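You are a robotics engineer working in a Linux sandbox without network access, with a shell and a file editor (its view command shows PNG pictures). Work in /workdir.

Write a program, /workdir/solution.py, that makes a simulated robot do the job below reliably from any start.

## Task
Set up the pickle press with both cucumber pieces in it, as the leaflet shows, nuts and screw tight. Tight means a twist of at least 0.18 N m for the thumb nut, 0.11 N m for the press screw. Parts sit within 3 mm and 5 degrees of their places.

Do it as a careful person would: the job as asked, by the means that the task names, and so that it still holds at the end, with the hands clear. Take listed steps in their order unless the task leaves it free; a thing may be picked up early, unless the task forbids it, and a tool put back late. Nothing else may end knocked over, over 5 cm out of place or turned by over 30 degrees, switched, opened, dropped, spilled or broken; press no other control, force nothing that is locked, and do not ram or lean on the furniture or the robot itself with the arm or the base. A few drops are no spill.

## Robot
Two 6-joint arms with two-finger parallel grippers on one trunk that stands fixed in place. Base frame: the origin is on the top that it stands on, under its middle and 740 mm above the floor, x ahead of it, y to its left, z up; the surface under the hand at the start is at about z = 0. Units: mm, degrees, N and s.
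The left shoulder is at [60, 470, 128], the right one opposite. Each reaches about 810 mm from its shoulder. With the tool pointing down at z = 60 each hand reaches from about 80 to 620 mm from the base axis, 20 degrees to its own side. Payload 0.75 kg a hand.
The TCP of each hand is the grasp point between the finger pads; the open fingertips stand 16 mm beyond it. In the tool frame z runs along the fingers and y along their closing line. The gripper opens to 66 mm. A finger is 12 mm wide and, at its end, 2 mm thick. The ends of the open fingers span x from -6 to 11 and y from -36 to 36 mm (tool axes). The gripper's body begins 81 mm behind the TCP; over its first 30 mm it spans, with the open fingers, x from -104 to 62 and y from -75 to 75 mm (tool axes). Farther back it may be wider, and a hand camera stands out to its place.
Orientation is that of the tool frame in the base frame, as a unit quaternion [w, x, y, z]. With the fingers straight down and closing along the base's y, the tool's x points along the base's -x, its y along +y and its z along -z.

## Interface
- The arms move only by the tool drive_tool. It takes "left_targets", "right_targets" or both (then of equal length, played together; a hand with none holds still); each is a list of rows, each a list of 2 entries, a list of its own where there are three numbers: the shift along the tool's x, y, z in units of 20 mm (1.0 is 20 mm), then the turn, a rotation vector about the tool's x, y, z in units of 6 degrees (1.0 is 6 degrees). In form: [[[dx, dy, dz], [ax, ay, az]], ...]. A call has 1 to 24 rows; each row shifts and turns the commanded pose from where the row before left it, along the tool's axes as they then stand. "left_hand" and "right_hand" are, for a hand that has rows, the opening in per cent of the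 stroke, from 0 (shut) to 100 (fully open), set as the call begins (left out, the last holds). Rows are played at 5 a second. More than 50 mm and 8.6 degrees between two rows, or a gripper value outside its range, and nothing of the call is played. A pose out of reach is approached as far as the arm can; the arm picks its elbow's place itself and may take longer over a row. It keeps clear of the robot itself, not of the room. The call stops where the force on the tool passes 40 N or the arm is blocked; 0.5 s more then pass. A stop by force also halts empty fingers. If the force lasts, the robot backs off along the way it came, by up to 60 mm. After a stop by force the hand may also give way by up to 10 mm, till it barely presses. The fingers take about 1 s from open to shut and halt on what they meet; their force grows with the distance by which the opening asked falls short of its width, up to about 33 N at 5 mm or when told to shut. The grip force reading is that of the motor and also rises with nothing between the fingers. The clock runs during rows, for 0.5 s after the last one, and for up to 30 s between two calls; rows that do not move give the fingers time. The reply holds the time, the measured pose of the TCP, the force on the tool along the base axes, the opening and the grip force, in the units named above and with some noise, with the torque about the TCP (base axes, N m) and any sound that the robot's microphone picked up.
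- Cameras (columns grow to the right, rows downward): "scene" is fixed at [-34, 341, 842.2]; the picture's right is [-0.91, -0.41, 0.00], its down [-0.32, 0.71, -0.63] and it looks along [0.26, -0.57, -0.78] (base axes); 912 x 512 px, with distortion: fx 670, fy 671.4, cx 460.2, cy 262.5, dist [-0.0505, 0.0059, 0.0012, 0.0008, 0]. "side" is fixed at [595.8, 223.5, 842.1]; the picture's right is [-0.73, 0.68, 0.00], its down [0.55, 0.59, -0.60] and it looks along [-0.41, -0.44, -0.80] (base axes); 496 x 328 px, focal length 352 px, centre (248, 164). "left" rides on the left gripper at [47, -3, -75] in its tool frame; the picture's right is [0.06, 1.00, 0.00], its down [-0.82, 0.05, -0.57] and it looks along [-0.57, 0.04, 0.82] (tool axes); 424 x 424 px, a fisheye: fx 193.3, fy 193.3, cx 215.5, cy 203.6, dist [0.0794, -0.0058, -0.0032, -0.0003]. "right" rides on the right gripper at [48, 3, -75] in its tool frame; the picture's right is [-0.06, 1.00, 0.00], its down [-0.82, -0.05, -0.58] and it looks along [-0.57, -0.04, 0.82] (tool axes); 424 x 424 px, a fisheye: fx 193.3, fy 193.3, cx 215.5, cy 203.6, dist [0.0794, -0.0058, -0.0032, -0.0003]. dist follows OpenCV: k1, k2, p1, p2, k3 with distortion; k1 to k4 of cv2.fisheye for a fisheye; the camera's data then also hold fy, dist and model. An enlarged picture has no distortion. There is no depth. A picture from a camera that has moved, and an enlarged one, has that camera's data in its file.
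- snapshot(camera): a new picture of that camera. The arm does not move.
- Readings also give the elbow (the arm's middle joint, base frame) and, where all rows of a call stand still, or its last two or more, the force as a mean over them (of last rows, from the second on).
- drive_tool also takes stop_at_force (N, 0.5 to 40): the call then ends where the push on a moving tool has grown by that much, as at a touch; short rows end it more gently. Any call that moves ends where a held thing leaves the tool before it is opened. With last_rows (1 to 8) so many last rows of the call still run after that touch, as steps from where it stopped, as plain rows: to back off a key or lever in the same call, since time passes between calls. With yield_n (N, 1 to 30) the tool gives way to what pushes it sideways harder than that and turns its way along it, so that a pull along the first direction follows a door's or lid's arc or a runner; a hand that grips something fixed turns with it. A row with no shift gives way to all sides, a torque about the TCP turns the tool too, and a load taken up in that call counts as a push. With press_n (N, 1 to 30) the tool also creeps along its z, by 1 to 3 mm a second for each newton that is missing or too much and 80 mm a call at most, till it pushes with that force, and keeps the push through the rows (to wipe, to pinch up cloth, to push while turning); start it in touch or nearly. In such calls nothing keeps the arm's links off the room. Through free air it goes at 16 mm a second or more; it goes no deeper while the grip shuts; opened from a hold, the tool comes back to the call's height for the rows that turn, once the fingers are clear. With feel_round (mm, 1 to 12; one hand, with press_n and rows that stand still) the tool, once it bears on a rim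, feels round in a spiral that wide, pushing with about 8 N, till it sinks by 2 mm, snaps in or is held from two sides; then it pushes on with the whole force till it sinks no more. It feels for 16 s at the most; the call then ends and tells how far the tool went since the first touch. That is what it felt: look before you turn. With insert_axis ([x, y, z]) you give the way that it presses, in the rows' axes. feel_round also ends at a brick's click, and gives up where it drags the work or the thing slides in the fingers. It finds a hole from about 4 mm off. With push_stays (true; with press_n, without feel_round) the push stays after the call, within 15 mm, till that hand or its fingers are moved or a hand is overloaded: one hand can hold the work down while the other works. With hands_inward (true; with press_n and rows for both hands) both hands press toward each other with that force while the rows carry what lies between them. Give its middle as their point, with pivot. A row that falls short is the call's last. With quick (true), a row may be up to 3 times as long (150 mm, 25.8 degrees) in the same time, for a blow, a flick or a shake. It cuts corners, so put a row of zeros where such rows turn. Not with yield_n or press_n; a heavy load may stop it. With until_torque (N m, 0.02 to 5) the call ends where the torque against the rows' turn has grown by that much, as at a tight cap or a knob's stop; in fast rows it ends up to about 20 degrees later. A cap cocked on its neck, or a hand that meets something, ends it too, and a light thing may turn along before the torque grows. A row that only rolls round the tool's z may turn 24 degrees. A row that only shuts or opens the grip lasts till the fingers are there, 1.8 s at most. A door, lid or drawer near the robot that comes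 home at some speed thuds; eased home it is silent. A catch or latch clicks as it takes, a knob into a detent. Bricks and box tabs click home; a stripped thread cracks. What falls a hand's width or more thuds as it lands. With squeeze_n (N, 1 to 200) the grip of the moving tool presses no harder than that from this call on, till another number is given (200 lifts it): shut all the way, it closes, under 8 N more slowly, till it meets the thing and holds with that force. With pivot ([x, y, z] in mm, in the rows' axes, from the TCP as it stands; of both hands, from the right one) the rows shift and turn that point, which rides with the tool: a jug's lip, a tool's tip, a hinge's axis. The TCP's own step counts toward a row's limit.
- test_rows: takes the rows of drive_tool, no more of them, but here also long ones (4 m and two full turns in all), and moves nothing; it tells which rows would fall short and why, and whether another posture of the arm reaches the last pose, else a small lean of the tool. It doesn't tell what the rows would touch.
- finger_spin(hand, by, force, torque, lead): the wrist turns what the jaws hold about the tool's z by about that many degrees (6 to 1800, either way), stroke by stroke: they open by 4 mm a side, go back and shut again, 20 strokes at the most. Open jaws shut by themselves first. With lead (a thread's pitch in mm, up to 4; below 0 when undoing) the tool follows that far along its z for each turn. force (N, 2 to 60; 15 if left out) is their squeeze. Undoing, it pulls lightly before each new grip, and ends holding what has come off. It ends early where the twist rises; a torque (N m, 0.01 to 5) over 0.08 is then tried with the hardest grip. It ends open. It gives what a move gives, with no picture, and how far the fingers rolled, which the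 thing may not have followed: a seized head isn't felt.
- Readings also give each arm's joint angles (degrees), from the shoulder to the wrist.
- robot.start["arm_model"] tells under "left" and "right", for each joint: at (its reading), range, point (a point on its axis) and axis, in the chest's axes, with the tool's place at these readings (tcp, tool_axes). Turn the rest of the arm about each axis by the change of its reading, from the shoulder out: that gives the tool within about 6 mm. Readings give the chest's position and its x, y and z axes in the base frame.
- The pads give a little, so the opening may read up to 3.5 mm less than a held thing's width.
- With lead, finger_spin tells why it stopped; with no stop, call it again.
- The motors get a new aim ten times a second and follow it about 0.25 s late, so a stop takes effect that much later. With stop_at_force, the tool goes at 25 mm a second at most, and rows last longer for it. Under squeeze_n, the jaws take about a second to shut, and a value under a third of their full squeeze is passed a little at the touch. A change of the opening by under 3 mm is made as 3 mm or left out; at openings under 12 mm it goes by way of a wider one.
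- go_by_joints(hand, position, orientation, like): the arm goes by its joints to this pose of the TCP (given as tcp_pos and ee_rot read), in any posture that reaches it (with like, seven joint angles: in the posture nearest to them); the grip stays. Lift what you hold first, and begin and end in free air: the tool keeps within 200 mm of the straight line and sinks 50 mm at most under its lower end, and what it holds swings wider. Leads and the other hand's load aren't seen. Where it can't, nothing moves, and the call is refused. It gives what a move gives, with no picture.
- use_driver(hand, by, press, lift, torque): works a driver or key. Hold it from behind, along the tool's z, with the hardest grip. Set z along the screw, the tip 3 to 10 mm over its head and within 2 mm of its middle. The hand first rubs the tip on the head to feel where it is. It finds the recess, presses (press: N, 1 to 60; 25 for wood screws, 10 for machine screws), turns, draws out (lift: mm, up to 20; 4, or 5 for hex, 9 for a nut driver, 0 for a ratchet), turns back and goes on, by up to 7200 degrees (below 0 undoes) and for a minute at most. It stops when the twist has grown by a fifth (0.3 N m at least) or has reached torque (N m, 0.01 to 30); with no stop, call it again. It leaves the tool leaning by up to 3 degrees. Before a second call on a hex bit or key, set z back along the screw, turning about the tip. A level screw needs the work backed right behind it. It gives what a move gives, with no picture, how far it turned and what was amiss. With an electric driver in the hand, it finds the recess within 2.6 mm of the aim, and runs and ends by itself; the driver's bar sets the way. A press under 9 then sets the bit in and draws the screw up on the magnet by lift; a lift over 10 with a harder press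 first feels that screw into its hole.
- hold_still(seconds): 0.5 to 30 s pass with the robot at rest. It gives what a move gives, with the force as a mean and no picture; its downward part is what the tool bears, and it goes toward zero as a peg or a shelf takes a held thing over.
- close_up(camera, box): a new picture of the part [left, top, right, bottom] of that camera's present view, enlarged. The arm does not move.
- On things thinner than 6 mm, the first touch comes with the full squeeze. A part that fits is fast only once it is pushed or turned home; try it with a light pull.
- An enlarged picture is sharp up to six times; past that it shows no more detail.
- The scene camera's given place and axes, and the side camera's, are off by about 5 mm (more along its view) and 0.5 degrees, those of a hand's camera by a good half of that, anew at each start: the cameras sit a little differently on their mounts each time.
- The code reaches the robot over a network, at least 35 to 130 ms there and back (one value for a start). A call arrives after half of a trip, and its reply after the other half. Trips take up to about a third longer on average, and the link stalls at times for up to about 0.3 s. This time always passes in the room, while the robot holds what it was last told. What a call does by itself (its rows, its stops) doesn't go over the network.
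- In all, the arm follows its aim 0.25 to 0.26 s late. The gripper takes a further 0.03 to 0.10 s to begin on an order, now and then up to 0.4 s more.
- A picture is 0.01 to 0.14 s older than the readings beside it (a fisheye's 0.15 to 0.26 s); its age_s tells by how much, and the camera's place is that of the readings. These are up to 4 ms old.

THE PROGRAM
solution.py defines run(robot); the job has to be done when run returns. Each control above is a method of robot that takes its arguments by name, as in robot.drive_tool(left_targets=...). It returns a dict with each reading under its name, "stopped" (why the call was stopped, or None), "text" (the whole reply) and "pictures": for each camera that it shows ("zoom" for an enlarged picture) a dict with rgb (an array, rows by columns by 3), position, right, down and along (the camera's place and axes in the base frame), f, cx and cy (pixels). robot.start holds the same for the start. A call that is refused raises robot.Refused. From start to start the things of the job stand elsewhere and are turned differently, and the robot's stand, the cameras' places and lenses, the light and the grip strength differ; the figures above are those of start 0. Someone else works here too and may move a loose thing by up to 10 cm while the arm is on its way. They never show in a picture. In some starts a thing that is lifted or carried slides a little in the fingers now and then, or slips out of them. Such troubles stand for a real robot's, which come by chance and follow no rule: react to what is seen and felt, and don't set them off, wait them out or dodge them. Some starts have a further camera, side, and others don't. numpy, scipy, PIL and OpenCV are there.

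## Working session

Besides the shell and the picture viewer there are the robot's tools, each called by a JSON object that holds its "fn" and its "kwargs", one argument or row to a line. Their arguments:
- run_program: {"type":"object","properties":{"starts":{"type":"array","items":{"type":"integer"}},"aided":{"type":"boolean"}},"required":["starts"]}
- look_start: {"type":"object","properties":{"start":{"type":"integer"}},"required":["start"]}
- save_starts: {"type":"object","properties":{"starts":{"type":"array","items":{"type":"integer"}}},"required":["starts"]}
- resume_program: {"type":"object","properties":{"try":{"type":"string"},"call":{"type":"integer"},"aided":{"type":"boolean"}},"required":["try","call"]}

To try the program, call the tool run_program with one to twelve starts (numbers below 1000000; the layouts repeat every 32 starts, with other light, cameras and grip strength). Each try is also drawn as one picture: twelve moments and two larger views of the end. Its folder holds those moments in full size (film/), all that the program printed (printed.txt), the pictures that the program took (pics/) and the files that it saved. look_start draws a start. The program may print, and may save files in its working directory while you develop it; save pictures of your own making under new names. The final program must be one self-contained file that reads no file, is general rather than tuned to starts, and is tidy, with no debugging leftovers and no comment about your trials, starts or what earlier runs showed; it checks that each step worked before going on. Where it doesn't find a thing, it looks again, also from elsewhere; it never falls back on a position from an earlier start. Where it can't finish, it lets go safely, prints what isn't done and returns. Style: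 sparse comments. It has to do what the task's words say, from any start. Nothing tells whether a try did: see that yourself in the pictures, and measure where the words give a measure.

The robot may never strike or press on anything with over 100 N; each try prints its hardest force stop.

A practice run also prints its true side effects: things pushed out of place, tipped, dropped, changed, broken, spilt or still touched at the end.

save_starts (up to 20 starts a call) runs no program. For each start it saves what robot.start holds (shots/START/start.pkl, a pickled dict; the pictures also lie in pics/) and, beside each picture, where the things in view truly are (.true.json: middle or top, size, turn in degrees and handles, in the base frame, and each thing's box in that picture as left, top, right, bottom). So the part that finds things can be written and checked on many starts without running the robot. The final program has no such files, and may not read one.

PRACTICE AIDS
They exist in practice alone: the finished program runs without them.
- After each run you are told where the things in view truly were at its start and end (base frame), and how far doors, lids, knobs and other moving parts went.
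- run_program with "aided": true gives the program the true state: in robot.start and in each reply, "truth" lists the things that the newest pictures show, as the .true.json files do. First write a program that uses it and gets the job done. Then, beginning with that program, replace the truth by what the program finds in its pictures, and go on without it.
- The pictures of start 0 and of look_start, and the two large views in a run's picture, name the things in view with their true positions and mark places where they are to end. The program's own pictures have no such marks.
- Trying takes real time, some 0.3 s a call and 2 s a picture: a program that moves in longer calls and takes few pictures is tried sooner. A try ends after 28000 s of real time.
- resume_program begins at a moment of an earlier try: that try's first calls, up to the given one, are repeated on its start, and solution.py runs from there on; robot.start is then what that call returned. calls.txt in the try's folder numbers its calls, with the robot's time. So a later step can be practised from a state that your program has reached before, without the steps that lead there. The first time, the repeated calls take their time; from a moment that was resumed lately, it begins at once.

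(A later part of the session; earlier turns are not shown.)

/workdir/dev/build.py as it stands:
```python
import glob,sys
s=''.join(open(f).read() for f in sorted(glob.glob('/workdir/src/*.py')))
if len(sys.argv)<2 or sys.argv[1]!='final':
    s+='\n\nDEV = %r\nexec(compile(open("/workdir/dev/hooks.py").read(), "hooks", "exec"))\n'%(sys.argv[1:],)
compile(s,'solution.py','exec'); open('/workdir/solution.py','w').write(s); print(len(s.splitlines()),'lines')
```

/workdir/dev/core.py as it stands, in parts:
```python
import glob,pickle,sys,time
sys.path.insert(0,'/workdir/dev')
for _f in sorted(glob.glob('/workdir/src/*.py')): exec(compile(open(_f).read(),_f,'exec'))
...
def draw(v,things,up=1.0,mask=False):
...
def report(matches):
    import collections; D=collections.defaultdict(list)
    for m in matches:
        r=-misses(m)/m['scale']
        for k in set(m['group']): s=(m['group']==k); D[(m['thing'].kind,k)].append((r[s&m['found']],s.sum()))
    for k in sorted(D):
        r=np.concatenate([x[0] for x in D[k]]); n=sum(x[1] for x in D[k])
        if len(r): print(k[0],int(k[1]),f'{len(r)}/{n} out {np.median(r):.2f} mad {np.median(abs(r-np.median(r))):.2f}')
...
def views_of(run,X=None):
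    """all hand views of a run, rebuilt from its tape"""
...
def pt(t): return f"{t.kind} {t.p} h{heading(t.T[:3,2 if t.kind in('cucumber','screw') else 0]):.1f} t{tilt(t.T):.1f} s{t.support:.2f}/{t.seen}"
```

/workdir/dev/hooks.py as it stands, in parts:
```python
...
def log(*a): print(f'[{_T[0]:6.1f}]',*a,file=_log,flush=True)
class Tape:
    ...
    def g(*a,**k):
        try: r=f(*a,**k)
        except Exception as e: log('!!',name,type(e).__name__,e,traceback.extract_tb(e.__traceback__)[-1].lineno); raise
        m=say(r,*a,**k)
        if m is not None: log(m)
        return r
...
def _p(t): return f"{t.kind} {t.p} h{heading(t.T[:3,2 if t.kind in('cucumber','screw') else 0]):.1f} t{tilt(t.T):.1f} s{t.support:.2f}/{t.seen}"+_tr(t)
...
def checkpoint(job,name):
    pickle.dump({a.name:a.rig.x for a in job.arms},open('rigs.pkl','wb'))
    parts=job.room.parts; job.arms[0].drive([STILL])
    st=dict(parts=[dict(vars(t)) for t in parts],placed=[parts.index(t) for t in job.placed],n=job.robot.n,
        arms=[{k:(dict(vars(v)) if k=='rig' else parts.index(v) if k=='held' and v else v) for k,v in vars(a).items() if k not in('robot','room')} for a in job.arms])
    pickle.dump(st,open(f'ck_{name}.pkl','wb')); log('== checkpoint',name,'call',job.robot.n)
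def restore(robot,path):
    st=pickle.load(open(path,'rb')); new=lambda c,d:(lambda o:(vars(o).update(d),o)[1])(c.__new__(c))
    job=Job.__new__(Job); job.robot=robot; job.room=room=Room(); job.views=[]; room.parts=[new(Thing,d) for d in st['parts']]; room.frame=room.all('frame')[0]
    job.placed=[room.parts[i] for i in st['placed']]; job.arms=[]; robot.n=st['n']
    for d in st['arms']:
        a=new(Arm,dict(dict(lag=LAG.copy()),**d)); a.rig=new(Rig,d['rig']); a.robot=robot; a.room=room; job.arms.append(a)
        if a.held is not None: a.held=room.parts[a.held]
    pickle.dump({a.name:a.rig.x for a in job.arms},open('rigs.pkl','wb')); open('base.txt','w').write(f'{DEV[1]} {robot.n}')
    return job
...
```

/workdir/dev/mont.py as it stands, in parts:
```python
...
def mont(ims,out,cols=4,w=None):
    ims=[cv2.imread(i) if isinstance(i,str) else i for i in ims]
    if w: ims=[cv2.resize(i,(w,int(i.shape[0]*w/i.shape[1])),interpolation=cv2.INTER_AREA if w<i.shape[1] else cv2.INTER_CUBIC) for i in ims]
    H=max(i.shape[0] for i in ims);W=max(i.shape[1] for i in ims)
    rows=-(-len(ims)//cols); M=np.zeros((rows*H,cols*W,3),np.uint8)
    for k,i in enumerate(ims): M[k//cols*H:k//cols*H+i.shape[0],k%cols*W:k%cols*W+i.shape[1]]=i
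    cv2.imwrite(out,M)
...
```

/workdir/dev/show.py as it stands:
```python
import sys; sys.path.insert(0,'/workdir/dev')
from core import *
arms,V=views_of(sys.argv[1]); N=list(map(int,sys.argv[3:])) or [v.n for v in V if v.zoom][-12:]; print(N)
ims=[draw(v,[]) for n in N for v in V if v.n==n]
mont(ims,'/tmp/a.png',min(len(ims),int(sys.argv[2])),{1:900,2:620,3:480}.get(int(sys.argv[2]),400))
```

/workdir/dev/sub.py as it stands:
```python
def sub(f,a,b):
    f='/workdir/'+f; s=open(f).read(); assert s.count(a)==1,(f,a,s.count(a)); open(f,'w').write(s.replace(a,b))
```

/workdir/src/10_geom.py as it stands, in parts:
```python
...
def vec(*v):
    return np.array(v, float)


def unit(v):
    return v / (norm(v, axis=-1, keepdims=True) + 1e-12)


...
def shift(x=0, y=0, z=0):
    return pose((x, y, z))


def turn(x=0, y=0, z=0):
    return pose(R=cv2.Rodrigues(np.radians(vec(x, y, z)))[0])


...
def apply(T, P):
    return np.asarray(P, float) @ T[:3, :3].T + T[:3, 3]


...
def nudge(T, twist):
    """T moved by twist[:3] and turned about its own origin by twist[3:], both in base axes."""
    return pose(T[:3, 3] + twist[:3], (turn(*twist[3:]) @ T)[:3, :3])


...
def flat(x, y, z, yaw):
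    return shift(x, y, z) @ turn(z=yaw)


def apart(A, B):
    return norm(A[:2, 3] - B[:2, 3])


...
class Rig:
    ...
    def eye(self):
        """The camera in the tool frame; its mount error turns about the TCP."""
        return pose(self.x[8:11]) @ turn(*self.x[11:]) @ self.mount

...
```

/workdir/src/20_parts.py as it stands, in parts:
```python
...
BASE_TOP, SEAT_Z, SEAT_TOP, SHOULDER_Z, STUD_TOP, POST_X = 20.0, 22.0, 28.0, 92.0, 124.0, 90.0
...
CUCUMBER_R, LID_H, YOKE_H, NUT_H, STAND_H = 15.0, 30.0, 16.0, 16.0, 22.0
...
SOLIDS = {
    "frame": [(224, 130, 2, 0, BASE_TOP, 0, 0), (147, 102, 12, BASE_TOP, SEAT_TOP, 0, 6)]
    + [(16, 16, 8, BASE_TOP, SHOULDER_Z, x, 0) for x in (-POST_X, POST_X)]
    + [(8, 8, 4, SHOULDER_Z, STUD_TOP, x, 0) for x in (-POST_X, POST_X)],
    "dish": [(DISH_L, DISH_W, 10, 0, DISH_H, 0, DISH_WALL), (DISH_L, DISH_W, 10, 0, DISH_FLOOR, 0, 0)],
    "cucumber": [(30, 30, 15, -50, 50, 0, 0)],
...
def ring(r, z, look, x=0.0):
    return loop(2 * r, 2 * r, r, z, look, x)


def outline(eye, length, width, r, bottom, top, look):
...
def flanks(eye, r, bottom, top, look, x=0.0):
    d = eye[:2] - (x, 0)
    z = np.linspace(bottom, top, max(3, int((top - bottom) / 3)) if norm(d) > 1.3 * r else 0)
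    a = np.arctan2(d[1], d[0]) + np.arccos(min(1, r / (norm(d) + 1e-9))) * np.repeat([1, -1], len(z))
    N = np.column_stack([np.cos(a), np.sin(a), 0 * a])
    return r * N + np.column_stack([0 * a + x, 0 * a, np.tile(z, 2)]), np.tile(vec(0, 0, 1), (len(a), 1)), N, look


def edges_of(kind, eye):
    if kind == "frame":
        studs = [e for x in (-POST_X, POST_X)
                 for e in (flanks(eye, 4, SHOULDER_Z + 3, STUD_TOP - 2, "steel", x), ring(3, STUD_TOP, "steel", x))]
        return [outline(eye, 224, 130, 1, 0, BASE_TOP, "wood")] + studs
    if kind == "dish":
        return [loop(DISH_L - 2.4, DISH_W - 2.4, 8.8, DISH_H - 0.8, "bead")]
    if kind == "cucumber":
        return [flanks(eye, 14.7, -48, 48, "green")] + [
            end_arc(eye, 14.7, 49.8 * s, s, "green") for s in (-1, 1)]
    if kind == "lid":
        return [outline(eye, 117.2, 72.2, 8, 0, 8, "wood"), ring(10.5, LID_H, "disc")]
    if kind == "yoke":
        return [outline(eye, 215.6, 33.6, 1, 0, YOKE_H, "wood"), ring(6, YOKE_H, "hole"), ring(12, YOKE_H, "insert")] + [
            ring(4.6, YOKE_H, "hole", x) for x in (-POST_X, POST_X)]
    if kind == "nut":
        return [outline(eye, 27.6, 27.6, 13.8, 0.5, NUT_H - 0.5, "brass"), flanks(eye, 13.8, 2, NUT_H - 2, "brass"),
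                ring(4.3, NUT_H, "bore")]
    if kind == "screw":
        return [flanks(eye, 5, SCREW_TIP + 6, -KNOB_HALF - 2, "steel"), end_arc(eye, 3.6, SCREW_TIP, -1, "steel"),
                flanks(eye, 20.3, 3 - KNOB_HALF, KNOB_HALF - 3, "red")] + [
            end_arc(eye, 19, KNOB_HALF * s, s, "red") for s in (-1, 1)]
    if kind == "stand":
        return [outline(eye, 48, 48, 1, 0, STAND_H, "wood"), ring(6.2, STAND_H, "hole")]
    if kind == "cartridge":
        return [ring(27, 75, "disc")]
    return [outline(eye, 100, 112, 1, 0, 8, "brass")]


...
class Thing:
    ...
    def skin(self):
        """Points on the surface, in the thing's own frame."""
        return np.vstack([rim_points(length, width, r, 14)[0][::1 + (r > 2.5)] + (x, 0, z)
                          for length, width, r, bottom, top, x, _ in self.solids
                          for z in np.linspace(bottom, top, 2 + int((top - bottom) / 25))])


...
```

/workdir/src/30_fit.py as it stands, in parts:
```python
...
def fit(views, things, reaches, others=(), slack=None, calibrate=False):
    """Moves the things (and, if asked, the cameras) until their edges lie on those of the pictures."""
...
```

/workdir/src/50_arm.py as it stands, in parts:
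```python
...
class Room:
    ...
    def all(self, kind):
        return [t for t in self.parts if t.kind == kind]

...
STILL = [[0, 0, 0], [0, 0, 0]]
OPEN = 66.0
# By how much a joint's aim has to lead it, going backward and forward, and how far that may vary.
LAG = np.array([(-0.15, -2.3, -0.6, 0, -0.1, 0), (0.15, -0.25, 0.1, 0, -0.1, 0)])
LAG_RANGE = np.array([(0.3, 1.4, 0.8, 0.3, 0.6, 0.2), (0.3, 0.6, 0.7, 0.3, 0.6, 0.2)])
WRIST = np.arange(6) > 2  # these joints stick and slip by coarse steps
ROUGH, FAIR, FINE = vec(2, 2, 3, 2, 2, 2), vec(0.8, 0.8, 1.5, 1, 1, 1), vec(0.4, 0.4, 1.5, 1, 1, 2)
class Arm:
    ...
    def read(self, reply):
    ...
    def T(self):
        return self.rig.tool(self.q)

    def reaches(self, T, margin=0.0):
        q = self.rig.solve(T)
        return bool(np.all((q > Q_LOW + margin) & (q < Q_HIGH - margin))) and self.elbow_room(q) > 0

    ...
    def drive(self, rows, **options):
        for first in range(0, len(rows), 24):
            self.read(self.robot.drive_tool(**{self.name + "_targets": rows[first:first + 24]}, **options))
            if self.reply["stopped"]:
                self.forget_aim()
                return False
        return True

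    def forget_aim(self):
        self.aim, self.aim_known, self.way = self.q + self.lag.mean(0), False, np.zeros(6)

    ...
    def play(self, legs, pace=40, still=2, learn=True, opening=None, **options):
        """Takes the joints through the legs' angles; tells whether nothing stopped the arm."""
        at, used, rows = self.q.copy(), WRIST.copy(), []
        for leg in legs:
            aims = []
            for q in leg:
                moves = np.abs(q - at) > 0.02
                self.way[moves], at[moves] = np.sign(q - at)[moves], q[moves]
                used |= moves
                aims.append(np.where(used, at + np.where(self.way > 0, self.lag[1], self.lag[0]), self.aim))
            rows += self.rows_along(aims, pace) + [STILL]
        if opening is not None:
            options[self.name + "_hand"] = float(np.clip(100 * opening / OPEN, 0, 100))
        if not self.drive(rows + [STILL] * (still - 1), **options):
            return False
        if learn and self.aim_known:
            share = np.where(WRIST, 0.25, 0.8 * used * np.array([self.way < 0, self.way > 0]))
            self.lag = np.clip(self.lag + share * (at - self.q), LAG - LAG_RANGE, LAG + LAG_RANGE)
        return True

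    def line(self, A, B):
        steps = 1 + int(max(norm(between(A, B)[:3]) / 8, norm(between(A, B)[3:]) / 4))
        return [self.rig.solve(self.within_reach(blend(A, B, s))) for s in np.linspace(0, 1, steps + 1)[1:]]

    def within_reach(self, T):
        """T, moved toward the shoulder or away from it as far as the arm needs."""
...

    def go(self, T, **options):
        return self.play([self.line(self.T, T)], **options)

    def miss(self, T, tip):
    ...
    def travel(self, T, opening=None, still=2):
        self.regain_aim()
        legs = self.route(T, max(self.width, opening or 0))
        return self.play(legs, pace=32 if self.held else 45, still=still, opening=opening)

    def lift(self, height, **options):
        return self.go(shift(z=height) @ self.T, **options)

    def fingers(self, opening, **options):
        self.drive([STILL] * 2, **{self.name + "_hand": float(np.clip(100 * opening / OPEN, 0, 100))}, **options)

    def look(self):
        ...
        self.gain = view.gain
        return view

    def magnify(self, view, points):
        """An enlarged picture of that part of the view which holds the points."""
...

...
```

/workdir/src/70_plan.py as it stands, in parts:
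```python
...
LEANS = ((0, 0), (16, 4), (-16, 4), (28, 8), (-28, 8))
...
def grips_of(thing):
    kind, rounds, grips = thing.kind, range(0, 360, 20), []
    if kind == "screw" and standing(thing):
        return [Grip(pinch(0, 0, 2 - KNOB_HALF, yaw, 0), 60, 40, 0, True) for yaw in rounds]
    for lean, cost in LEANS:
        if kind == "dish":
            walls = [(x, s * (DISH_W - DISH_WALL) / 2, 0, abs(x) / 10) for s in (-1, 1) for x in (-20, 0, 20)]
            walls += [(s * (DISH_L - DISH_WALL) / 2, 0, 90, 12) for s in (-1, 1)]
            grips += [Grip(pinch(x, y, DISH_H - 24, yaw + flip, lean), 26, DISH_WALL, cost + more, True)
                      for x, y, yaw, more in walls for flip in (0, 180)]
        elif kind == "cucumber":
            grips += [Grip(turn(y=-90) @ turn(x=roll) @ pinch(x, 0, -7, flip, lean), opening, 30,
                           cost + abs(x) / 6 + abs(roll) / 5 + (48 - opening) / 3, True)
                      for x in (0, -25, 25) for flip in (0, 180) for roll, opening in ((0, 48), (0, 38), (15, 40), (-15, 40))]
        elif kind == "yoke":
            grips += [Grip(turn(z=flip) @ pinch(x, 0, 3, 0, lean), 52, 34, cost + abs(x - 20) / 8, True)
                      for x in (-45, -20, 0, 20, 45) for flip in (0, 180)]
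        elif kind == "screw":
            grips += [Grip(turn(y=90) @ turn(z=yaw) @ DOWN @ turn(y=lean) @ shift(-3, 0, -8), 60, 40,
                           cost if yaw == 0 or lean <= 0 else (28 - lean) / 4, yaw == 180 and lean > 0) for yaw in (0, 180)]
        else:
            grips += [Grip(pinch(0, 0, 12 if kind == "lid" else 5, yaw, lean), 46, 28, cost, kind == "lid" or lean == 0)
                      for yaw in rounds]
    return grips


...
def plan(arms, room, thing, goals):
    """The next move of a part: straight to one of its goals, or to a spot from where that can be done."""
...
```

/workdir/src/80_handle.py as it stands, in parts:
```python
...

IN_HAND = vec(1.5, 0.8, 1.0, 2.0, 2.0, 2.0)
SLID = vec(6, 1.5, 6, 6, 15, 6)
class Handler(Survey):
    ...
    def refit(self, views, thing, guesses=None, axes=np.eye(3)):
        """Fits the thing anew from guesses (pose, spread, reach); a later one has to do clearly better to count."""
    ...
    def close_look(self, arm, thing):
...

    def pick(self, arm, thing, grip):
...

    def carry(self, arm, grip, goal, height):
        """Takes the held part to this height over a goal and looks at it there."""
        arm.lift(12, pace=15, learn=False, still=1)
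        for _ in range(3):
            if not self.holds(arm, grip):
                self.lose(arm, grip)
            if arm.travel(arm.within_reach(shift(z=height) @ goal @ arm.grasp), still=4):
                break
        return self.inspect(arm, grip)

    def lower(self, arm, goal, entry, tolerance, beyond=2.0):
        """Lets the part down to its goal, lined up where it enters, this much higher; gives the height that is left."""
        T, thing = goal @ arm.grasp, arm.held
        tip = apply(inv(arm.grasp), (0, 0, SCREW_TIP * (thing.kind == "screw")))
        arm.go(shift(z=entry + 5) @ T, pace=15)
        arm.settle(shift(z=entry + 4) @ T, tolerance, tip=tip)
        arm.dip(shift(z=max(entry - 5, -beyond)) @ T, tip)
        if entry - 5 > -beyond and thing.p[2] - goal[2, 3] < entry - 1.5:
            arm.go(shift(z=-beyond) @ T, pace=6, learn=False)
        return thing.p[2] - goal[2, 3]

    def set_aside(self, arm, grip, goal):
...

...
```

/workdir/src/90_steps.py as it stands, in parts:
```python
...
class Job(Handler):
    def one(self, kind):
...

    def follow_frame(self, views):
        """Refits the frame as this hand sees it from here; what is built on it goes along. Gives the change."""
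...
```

```bash
cd /workdir && python3 - <<'E'
import sys; sys.path.insert(0,'/workdir/dev')
from sub import sub
sub('src/50_arm.py','''# By how much a joint's aim has to lead it, going backward and forward, and how far that may vary.
LAG = np.array([(-0.15, -2.3, -0.6, 0, -0.1, 0), (0.15, -0.25, 0.1, 0, -0.1, 0)])
LAG_RANGE = np.array([(0.3, 1.4, 0.8, 0.3, 0.6, 0.2), (0.3, 0.6, 0.7, 0.3, 0.6, 0.2)])''','''# By how much a joint's aim has to lead it, going backward and forward; its growth with reach; how far it may vary.
LAG = np.array([(-0.17, -2.22, -0.6, 0, -0.2, 0), (0.14, -0.2, 0.15, 0, -0.2, 0)])
LAG_REACH = np.array([(0, -2.1, 0, 0, 0, 0), (0, -1.1, 0, 0, 0, 0)])
LAG_RANGE = vec(0.25, 0.7, 0.8, 0.3, 0.6, 0.2)''')
sub('src/50_arm.py','at + np.where(self.way > 0, self.lag[1], self.lag[0])','at + np.choose(self.way > 0, self.lags(at))')
sub('src/50_arm.py','    def forget_aim(self):\n','    def lags(self, q):\n        return self.lag + LAG_REACH * self.rig.levers(q)[0]\n\n    def forget_aim(self):\n')
s=open('/workdir/src/50_arm.py').read().replace('self.q + self.lag.mean(0)','self.q + self.lags(self.q).mean(0)'); open('/workdir/src/50_arm.py','w').write(s)
s=open('/workdir/src/10_geom.py').read().replace('_levers','levers'); open('/workdir/src/10_geom.py','w').write(s)
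sub('src/20_parts.py','''[outline(eye, 27.6, 27.6, 13.8, 0.5, NUT_H - 0.5, "brass"), flanks(eye, 13.8, 2, NUT_H - 2, "brass"),
                ring(4.3, NUT_H, "bore")]''','''[ring(13.5, NUT_H, "brass"), ring(4.3, NUT_H, "bore")]''')
sub('dev/hooks.py',"dict(dict(lag=LAG.copy()),**d)","dict(d,lag=d.get('lag',LAG.copy()))")
E
cat > /tmp/t5.py <<'E'
import sys; sys.path.insert(0,'/workdir/dev')
from core import *
arms,V=views_of('017_start32'); g=lambda *N:[v for v in V if v.n in N]; ims=[]
for n,p in ((174,(161,-303,0)),(191,(180,-275,0)),(200,(406,-55,133))):
  for sig in (vec(2,2,.3,.2,.2,.1),vec(2,2,3,3,3,.1)):
    t=Thing('nut',flat(*p,0),sig); m=fit(g(n-1,n),[t],(4,2,1.2)); print(pt(t),t.spread); report(m[-1:])
  ims.append(draw(g(n)[0],[t]))
f=Thing('frame',flat(393,-171,0,89.7),vec(6,6,1.5,.3,.3,3)); m=fit(g(201),[f],(4,2,1.1)); report(m); print(pt(f)); ims.append(draw(g(201)[0],[f]))
mont(ims,'/tmp/a.png',4,400)
E
python3 /tmp/t5.py
```

```text
nut [ 161.52 -302.24    0.1 ] h-0.0 t0.0 s0.96/77 [0.12 0.12 0.29 0.2  0.2  0.1 ]
nut 0 24/24 out 0.49 mad 0.19
nut 1 16/16 out 0.05 mad 0.05
nut [ 161.18 -302.33    3.48] h-0.0 t0.5 s0.99/79 [0.71 0.7  0.87 2.61 2.59 0.1 ]
nut 0 24/24 out 0.11 mad 0.24
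nut 1 16/16 out -0.02 mad 0.03
nut [ 180.26 -274.75    0.09] h0.0 t0.0 s0.93/74 [0.12 0.13 0.29 0.2  0.2  0.1 ]
nut 0 24/24 out 0.39 mad 0.30
nut 1 16/16 out 0.09 mad 0.02
nut [ 179.77 -275.44    3.66] h-0.0 t0.9 s0.99/79 [0.67 0.72 1.01 2.26 2.3  0.1 ]
nut 0 24/24 out 0.19 mad 0.24
nut 1 16/16 out -0.02 mad 0.08
nut [405.89 -57.18 132.98] h-0.0 t0.0 s0.81/51 [0.15 0.19 0.28 0.2  0.2  0.1 ]
nut 0 15/16 out 0.24 mad 0.30
nut 1 16/16 out 0.07 mad 0.04
nut [406.06 -57.21 133.08] h-0.0 t0.8 s0.83/52 [0.62 0.87 1.05 1.64 1.62 0.1 ]
nut 0 16/16 out 0.18 mad 0.27
nut 1 16/16 out 0.05 mad 0.04
frame 0 15/28 out 0.01 mad 0.01
frame 3 18/18 out 0.02 mad 0.02
frame 4 16/16 out -0.03 mad 0.01
frame [ 392.99 -171.07   -0.34] h89.7 t0.1 s0.79/49
```

View /tmp/a.png

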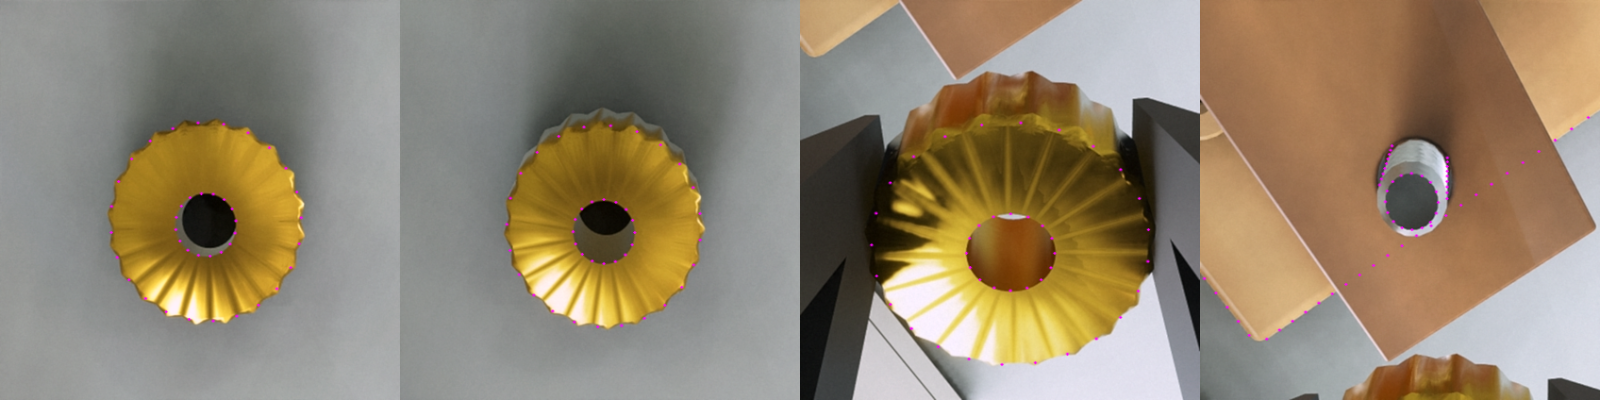

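```bash
cd /workdir && python3 - <<'E'
import sys; sys.path.insert(0,'/workdir/dev')
from sub import sub
sub('src/20_parts.py','ring(13.5, NUT_H, "brass"), ring(4.3, NUT_H, "bore")','ring(13.85, NUT_H, "brass"), ring(4.37, NUT_H, "bore")')
sub('src/50_arm.py','    def go(self, T, **options):\n        return self.play([self.line(self.T, T)], **options)\n','''    def leaning(self, T):
        """T, leaned about the TCP as far as the arm needs to reach it with ease."""
        axis = np.cross(unit((T[:3, 3] - self.shoulder) * (1, 1, 0)), (0, 0, 1))
        poses = [nudge(T, np.r_[0, 0, 0, axis * lean]) for lean in sorted(range(-30, 31, 3), key=abs)]
        return next((P for P in poses if self.reaches(P, 8)), self.within_reach(T))

    def go(self, *poses, **options):
        return self.play([self.line(A, B) for A, B in zip((self.T,) + poses, poses)], **options)
''')
sub('src/80_handle.py','''        arm.go(shift(z=entry + 5) @ T, pace=15)
''','''        over = shift(z=max(entry + 5, thing.p[2] - goal[2, 3])) @ T
        arm.go(*[over] * bool(apart(over, arm.T) > 5), shift(z=entry + 5) @ T, pace=15)
''')
sub('src/80_handle.py','''    def carry(self, arm, grip, goal, height):
        """Takes the held part to this height over a goal and looks at it there."""''','''    def carry(self, arm, grip, goal, height, aside=0.0):
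        """Takes the held part to this height over a goal, aside so as not to hide it, and looks at it there."""''')
sub('src/80_handle.py','arm.travel(arm.within_reach(shift(z=height) @ goal @ arm.grasp), still=4)','arm.travel(arm.leaning(shift(z=height) @ goal @ arm.grasp @ shift(-aside)), still=4)')
sub('src/70_plan.py','''    for lean, cost in LEANS:''','''    for lean, cost in LEANS + ((4, 2), (-4, 2)) * (kind == "nut"):''')
sub('src/70_plan.py','kind == "lid" or lean == 0','kind == "lid" or abs(lean) < 5')
sub('src/80_handle.py','IN_HAND = vec(1.5, 0.8, 1.0, 2.0, 2.0, 2.0)','IN_HAND = vec(1.5, 0.8, 0.8, 1.0, 1.5, 1.5)')
E
cat > dev/x.py <<'E'
room=job.room; nut=room.all('nut')[1]; room.frame.solids=SOLIDS['frame']; y=job.one('yoke'); y.T=shift(z=2)@y.T
goals=[room.frame.T@shift(s*POST_X,0,STUD_TOP-3)@turn(z=a) for s in(-1,1) for a in range(0,360,45)]
while True:
    m=plan(job.arms,room,nut,goals); arm=m.arm
    job.pick(arm,nut,m.grip)
    if m.final: break
    job.set_aside(arm,m.grip,m.goal)
goal=m.goal
wide=job.carry(arm,m.grip,goal,24,20)
z=arm.magnify(wide,apply(goal,nut.skin()))
goal=job.follow_frame([wide,z])@goal
job.lower(arm,goal,3,FINE,4)
job.close_look(arm,nut)
checkpoint(job,'tighten_nuts')
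for k in range(3):
    arm.read(robot.finger_spin(hand=arm.name,by=720,force=12,torque=0.25,lead=1.25)); log(arm.T[:3,3],arm.q,arm.width,arm.force)
    job.close_look(arm,nut); log(_p(nut))
    if arm.reply['stopped']: break
arm.forget_aim(); arm.held=None; arm.lift(40)
E
python3 dev/build.py x 014_start32 fit_yoke
```

```text
1446 lines
```

{"fn": "resume_program", "kwargs": {
  "try": "014_start32",
  "call": 171,
  "aided": true
}}

```text
start 32: the program ran to its end; ended at 440 s after 35 calls; force stops 0; side effects: none; picture: runs/018_start32/film.png
truly, at the start (base frame, mm): enamel dish middle [412.0, 57.0, 25.0], turned 92.0 degrees; cucumber piece middle [198.0, -188.0, 15.0], turned -81.0 degrees; cucumber piece middle [219.0, -11.0, 21.0], turned -105.0 degrees; drop lid middle [370.0, -448.0, 15.0], turned 161.0 degrees; yoke bar middle [269.0, -195.0, 8.0], turned -83.0 degrees; thumb nut middle [164.0, -303.0, 8.0], turned -12.0 degrees; thumb nut middle [147.0, -366.0, 8.0], turned 79.0 degrees; press screw middle [388.0, -335.0, 21.0], turned -5.0 degrees; lock knob middle [355.0, 420.0, 159.0], turned -90.0 degrees; filter housing middle [355.0, 420.0, 87.0], turned 90.0 degrees; stained cartridge middle [355.0, 420.0, 70.0], turned 90.0 degrees; leaflet middle [614.0, 450.0, 133.0], turned -90.0 degrees; screw stand middle [300.0, -348.0, 11.0], turned -90.0 degrees; steel tray middle [335.0, 610.0, 14.0], turned -90.0 degrees; new cartridge middle [335.0, 250.0, 38.0], turned 90.0 degrees; press frame middle [395.0, -170.0, 62.0], turned -90.0 degrees
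truly, at the end (base frame, mm): enamel dish middle [389.0, -173.0, 47.0], turned 92.0 degrees; drop lid middle [386.0, -175.0, 71.0], turned -88.0 degrees; yoke bar middle [390.0, -172.0, 100.0], turned -88.0 degrees; thumb nut middle [386.0, -82.0, 123.0], turned 147.0 degrees; thumb nut middle [147.0, -366.0, 8.0], turned 79.0 degrees; press screw middle [388.0, -335.0, 21.0], turned -5.0 degrees; lock knob middle [355.0, 420.0, 159.0], turned -90.0 degrees; filter housing middle [355.0, 420.0, 87.0], turned 90.0 degrees; stained cartridge middle [355.0, 420.0, 70.0], turned 90.0 degrees; screw stand middle [300.0, -348.0, 11.0], turned -90.0 degrees; new cartridge middle [335.0, 250.0, 38.0], turned 90.0 degrees; press frame middle [389.0, -172.0, 62.0], turned -88.0 degrees; steel tray middle [335.0, 610.0, 14.0], turned -90.0 degrees; leaflet middle [614.0, 450.0, 133.0], turned -90.0 degrees; leaflet middle [582.0, -160.0, 133.0], turned -92.0 degrees
```

```bash
cd /workdir && cat runs/018_start32/log.txt | cut -c1-300; python3 dev/show.py 018_start32 4; cat runs/018_start32/calls.txt | tail -15 | cut -c1-200
```

```text
[   0.0] PLAN nut [ 160.97 -303.01    0.11] right final=True cost 3.7 lean 4 G [ 0.42  0.72 21.33] goal [393.81 -80.71 120.62]
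[ 273.1]   refit #174 True nut [ 161.47 -302.3     0.11] h-5.9 t0.0 s0.99/79 TRUE [164.0, -303.0, 8.0] -12.0
[ 277.4]   settle [ 0.71  1.1  -0.33] -> [-0.05  0.19 -0.26 -0.16  0.01  0.11] 2 True
[ 280.3]   picked #179 w 26.2 off [-0.29 -0.03 -0.08  0.07 -0.08  0.03]
[ 286.6]   refit #183 True nut [405.41 -60.42 145.93] h-0.5 t0.8 s0.85/52 TRUE [406.0, -59.0, 154.0] -7.0
[ 286.6]   inspect #183 w 26.0 off [-0.45  0.43 -0.29  0.45 -0.16  0.09] nut [405.41 -60.42 145.93] h-0.5 t0.8 s0.85/52 TRUE [406.0, -59.0, 154.0] -7.0
[ 286.6]   refit #184 True frame [ 393.1  -170.84   -0.25] h89.7 t0.2 s0.98/167 TRUE [395.0, -170.0, 62.0] -90.0
[ 297.0]   settle [-1.09 -0.37  2.88] -> [ 1.28  0.42  1.48  0.21 -0.61 -0.19] 6 False
[ 298.5]   dip [-0.25 -0.17 -2.25] F [-4.7 -4.2 -0.9]
[ 300.2]   lower #193 [ 0.13 -0.01 -5.9  -0.02  0.22  0.23] F [ 9.5 10.9 -1. ]
[ 301.3] == checkpoint tighten_nuts call 196
[ 373.2]   > finger_spin 197 | fingers rolled: 194.0 / strokes: 5
[ 373.2] [393.95 -81.6  116.85] [ 49.51  36.01  57.36   0.07  89.49 175.1 ] 65.8 [-0.6 -2.  -2.1]
[ 373.2] nut [392.84 -83.66  95.9 ] h177.5 t7.6 s0.85/52 TRUE [395.0, -80.0, 123.0] 157.0
[ 429.6] STOPPED finger_spin the arm has no room for the strokes
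[ 429.6]   > finger_spin 200 | fingers rolled: 3.0 / strokes: 3 / stopped: the arm has no room for the strokes
[ 429.6] [393.98 -82.84 108.16] [ 49.04  35.89  59.24   1.05  87.66 174.25] 46.3 [ 1.1  2.2 -0.1]
[ 429.6] nut [392.62 -84.64  87.21] h177.8 t7.6 s0.85/52 TRUE [395.0, -80.0, 123.0] 157.0
[ 431.8] STOPPED drive_tool stopped in row 4 (right hand): the held thing left the tool; the commanded pose is now the measured one
[ 431.8]   > drive_tool 203 | stopped in row 4 (right hand): the held thing left the tool; the commanded pose is now the measured one
[ 439.5] wall 191
[174, 183, 184, 195, 199, 202]
192 298.5 s drive_tool
193 300.2 s drive_tool
194 300.3 s snapshot
195 300.5 s close_up
196 301.3 s drive_tool
197 373.2 s finger_spin
198 373.4 s snapshot
199 373.6 s close_up
200 429.6 s finger_spin
201 429.6 s snapshot
202 429.8 s close_up
203 431.8 s drive_tool
204 432.6 s go_by_joints
205 438.4 s drive_tool
206 439.5 s drive_tool
```

View /tmp/a.png

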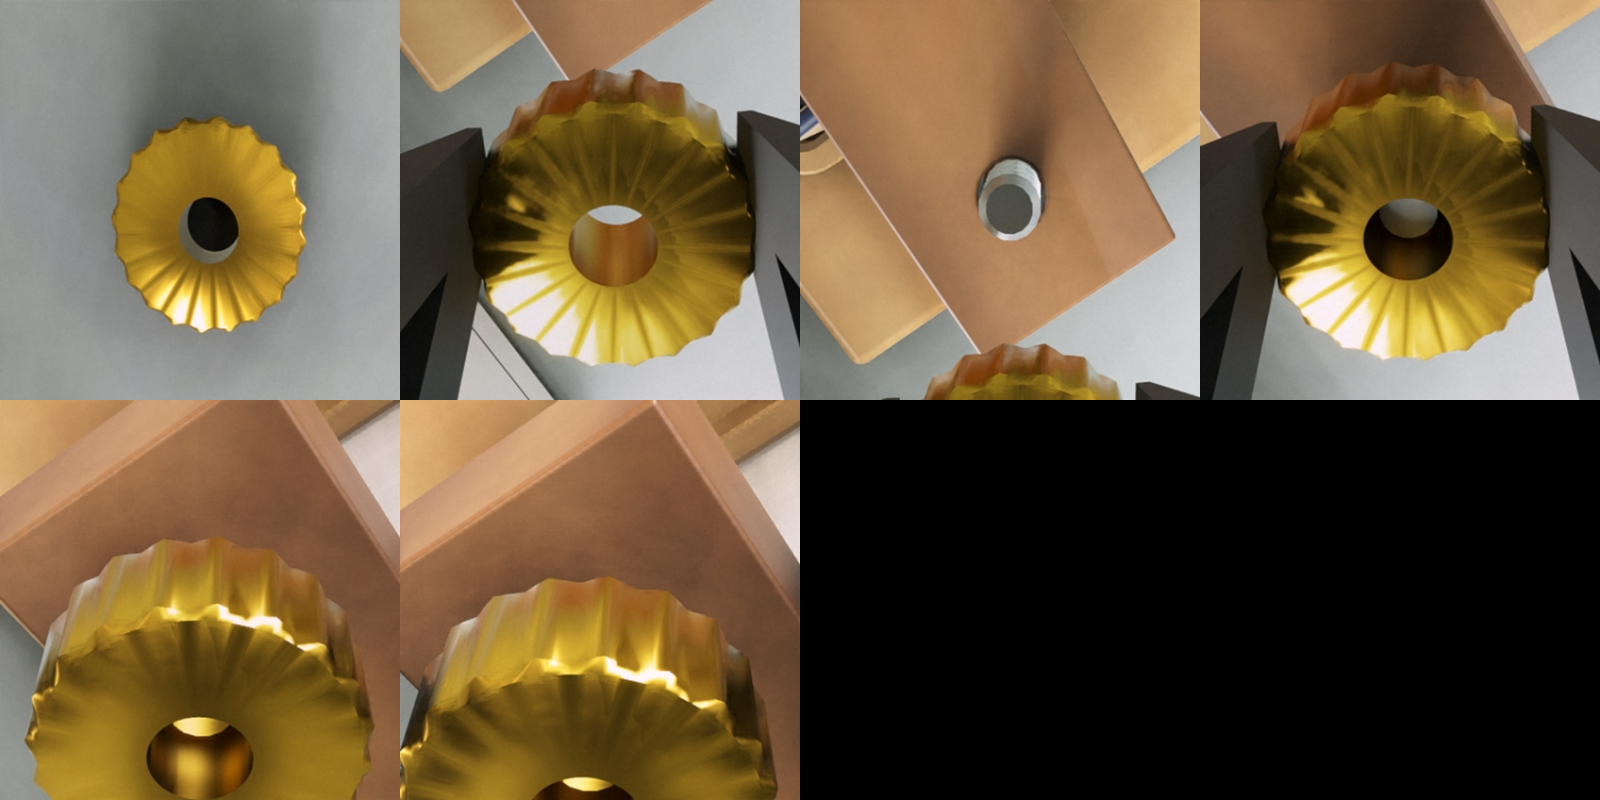

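```bash
cd /workdir
cat > dev/x.py <<'E'
room=job.room; arm=job.arms[0]; nut=arm.held
def say(tag): log(tag,arm.T[:3,3],'q5',arm.q[5].round(1),'lag',(arm.aim-arm.q),'w',arm.width,'F',arm.force,'M',arm.reply['right_ft_torque'],arm.reply['right_finger_force'])
def roll(to,**k):
    d=to-arm.aim[5]; n=int(abs(d)/23.5)+1
    ok=arm.drive([[[0,0,0],[0,0,d/n/6]]]*n+[STILL],**k)
    if ok: arm.aim=arm.aim+np.eye(6)[5]*d
    return ok
say('begin'); arm.held=None
arm.go(shift(z=-2)@arm.T,learn=False); say('pre')
for k in range(7):
    ok=roll(160,until_torque=0.15); say('turn')
    v=arm.look(); z=arm.magnify(v,apply(nut.T,nut.skin())); nut.T=flat(*nut.p,0); job.refit([v,z],nut,[(nut.T,vec(2,2,3,.3,.3,.1),4)])
    if not ok: break
    arm.fingers(38); say('open')
    roll(-160); say('back')
    arm.fingers(0,squeeze_n=12); say('shut')
    arm.go(shift(z=-1.5)@arm.T,learn=False)
checkpoint(job,'tighten_nuts')
for k in range(6):
    arm.drive([[[0,0,0],[0,0,0.5]]]+[STILL]*2); arm.aim[5]+=3; say('more')
arm.fingers(40); arm.lift(40); arm.look()
E
python3 dev/build.py x 018_start32 tighten_nuts
```

```text
1446 lines
```

{"fn": "resume_program", "kwargs": {
  "try": "018_start32",
  "call": 196,
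  "aided": true
}}

```text
start 32: the program ran to its end; ended at 407 s after 62 calls; force stops 0; side effects: none; picture: runs/019_start32/film.png
truly, at the start (base frame, mm): enamel dish middle [412.0, 57.0, 25.0], turned 92.0 degrees; cucumber piece middle [198.0, -188.0, 15.0], turned -81.0 degrees; cucumber piece middle [219.0, -11.0, 21.0], turned -105.0 degrees; drop lid middle [370.0, -448.0, 15.0], turned 161.0 degrees; yoke bar middle [269.0, -195.0, 8.0], turned -83.0 degrees; thumb nut middle [164.0, -303.0, 8.0], turned -12.0 degrees; thumb nut middle [147.0, -366.0, 8.0], turned 79.0 degrees; press screw middle [388.0, -335.0, 21.0], turned -5.0 degrees; lock knob middle [355.0, 420.0, 159.0], turned -90.0 degrees; filter housing middle [355.0, 420.0, 87.0], turned 90.0 degrees; stained cartridge middle [355.0, 420.0, 70.0], turned 90.0 degrees; leaflet middle [614.0, 450.0, 133.0], turned -90.0 degrees; screw stand middle [300.0, -348.0, 11.0], turned -90.0 degrees; steel tray middle [335.0, 610.0, 14.0], turned -90.0 degrees; new cartridge middle [335.0, 250.0, 38.0], turned 90.0 degrees; press frame middle [395.0, -170.0, 62.0], turned -90.0 degrees
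truly, at the end (base frame, mm): enamel dish middle [368.0, -186.0, 47.0], turned 105.0 degrees; drop lid middle [367.0, -186.0, 71.0], turned -76.0 degrees; yoke bar middle [369.0, -186.0, 100.0], turned -75.0 degrees; thumb nut middle [346.0, -99.0, 117.0], turned 2.0 degrees; thumb nut middle [147.0, -366.0, 8.0], turned 79.0 degrees; press screw middle [388.0, -335.0, 21.0], turned -5.0 degrees; lock knob middle [355.0, 420.0, 159.0], turned -90.0 degrees; filter housing middle [355.0, 420.0, 87.0], turned 90.0 degrees; stained cartridge middle [355.0, 420.0, 70.0], turned 90.0 degrees; screw stand middle [300.0, -348.0, 11.0], turned -90.0 degrees; new cartridge middle [335.0, 250.0, 38.0], turned 90.0 degrees; press frame middle [369.0, -186.0, 62.0], turned -75.0 degrees; steel tray middle [335.0, 610.0, 14.0], turned -90.0 degrees; leaflet middle [614.0, 450.0, 133.0], turned -90.0 degrees; leaflet middle [582.0, -160.0, 133.0], turned -92.0 degrees
```

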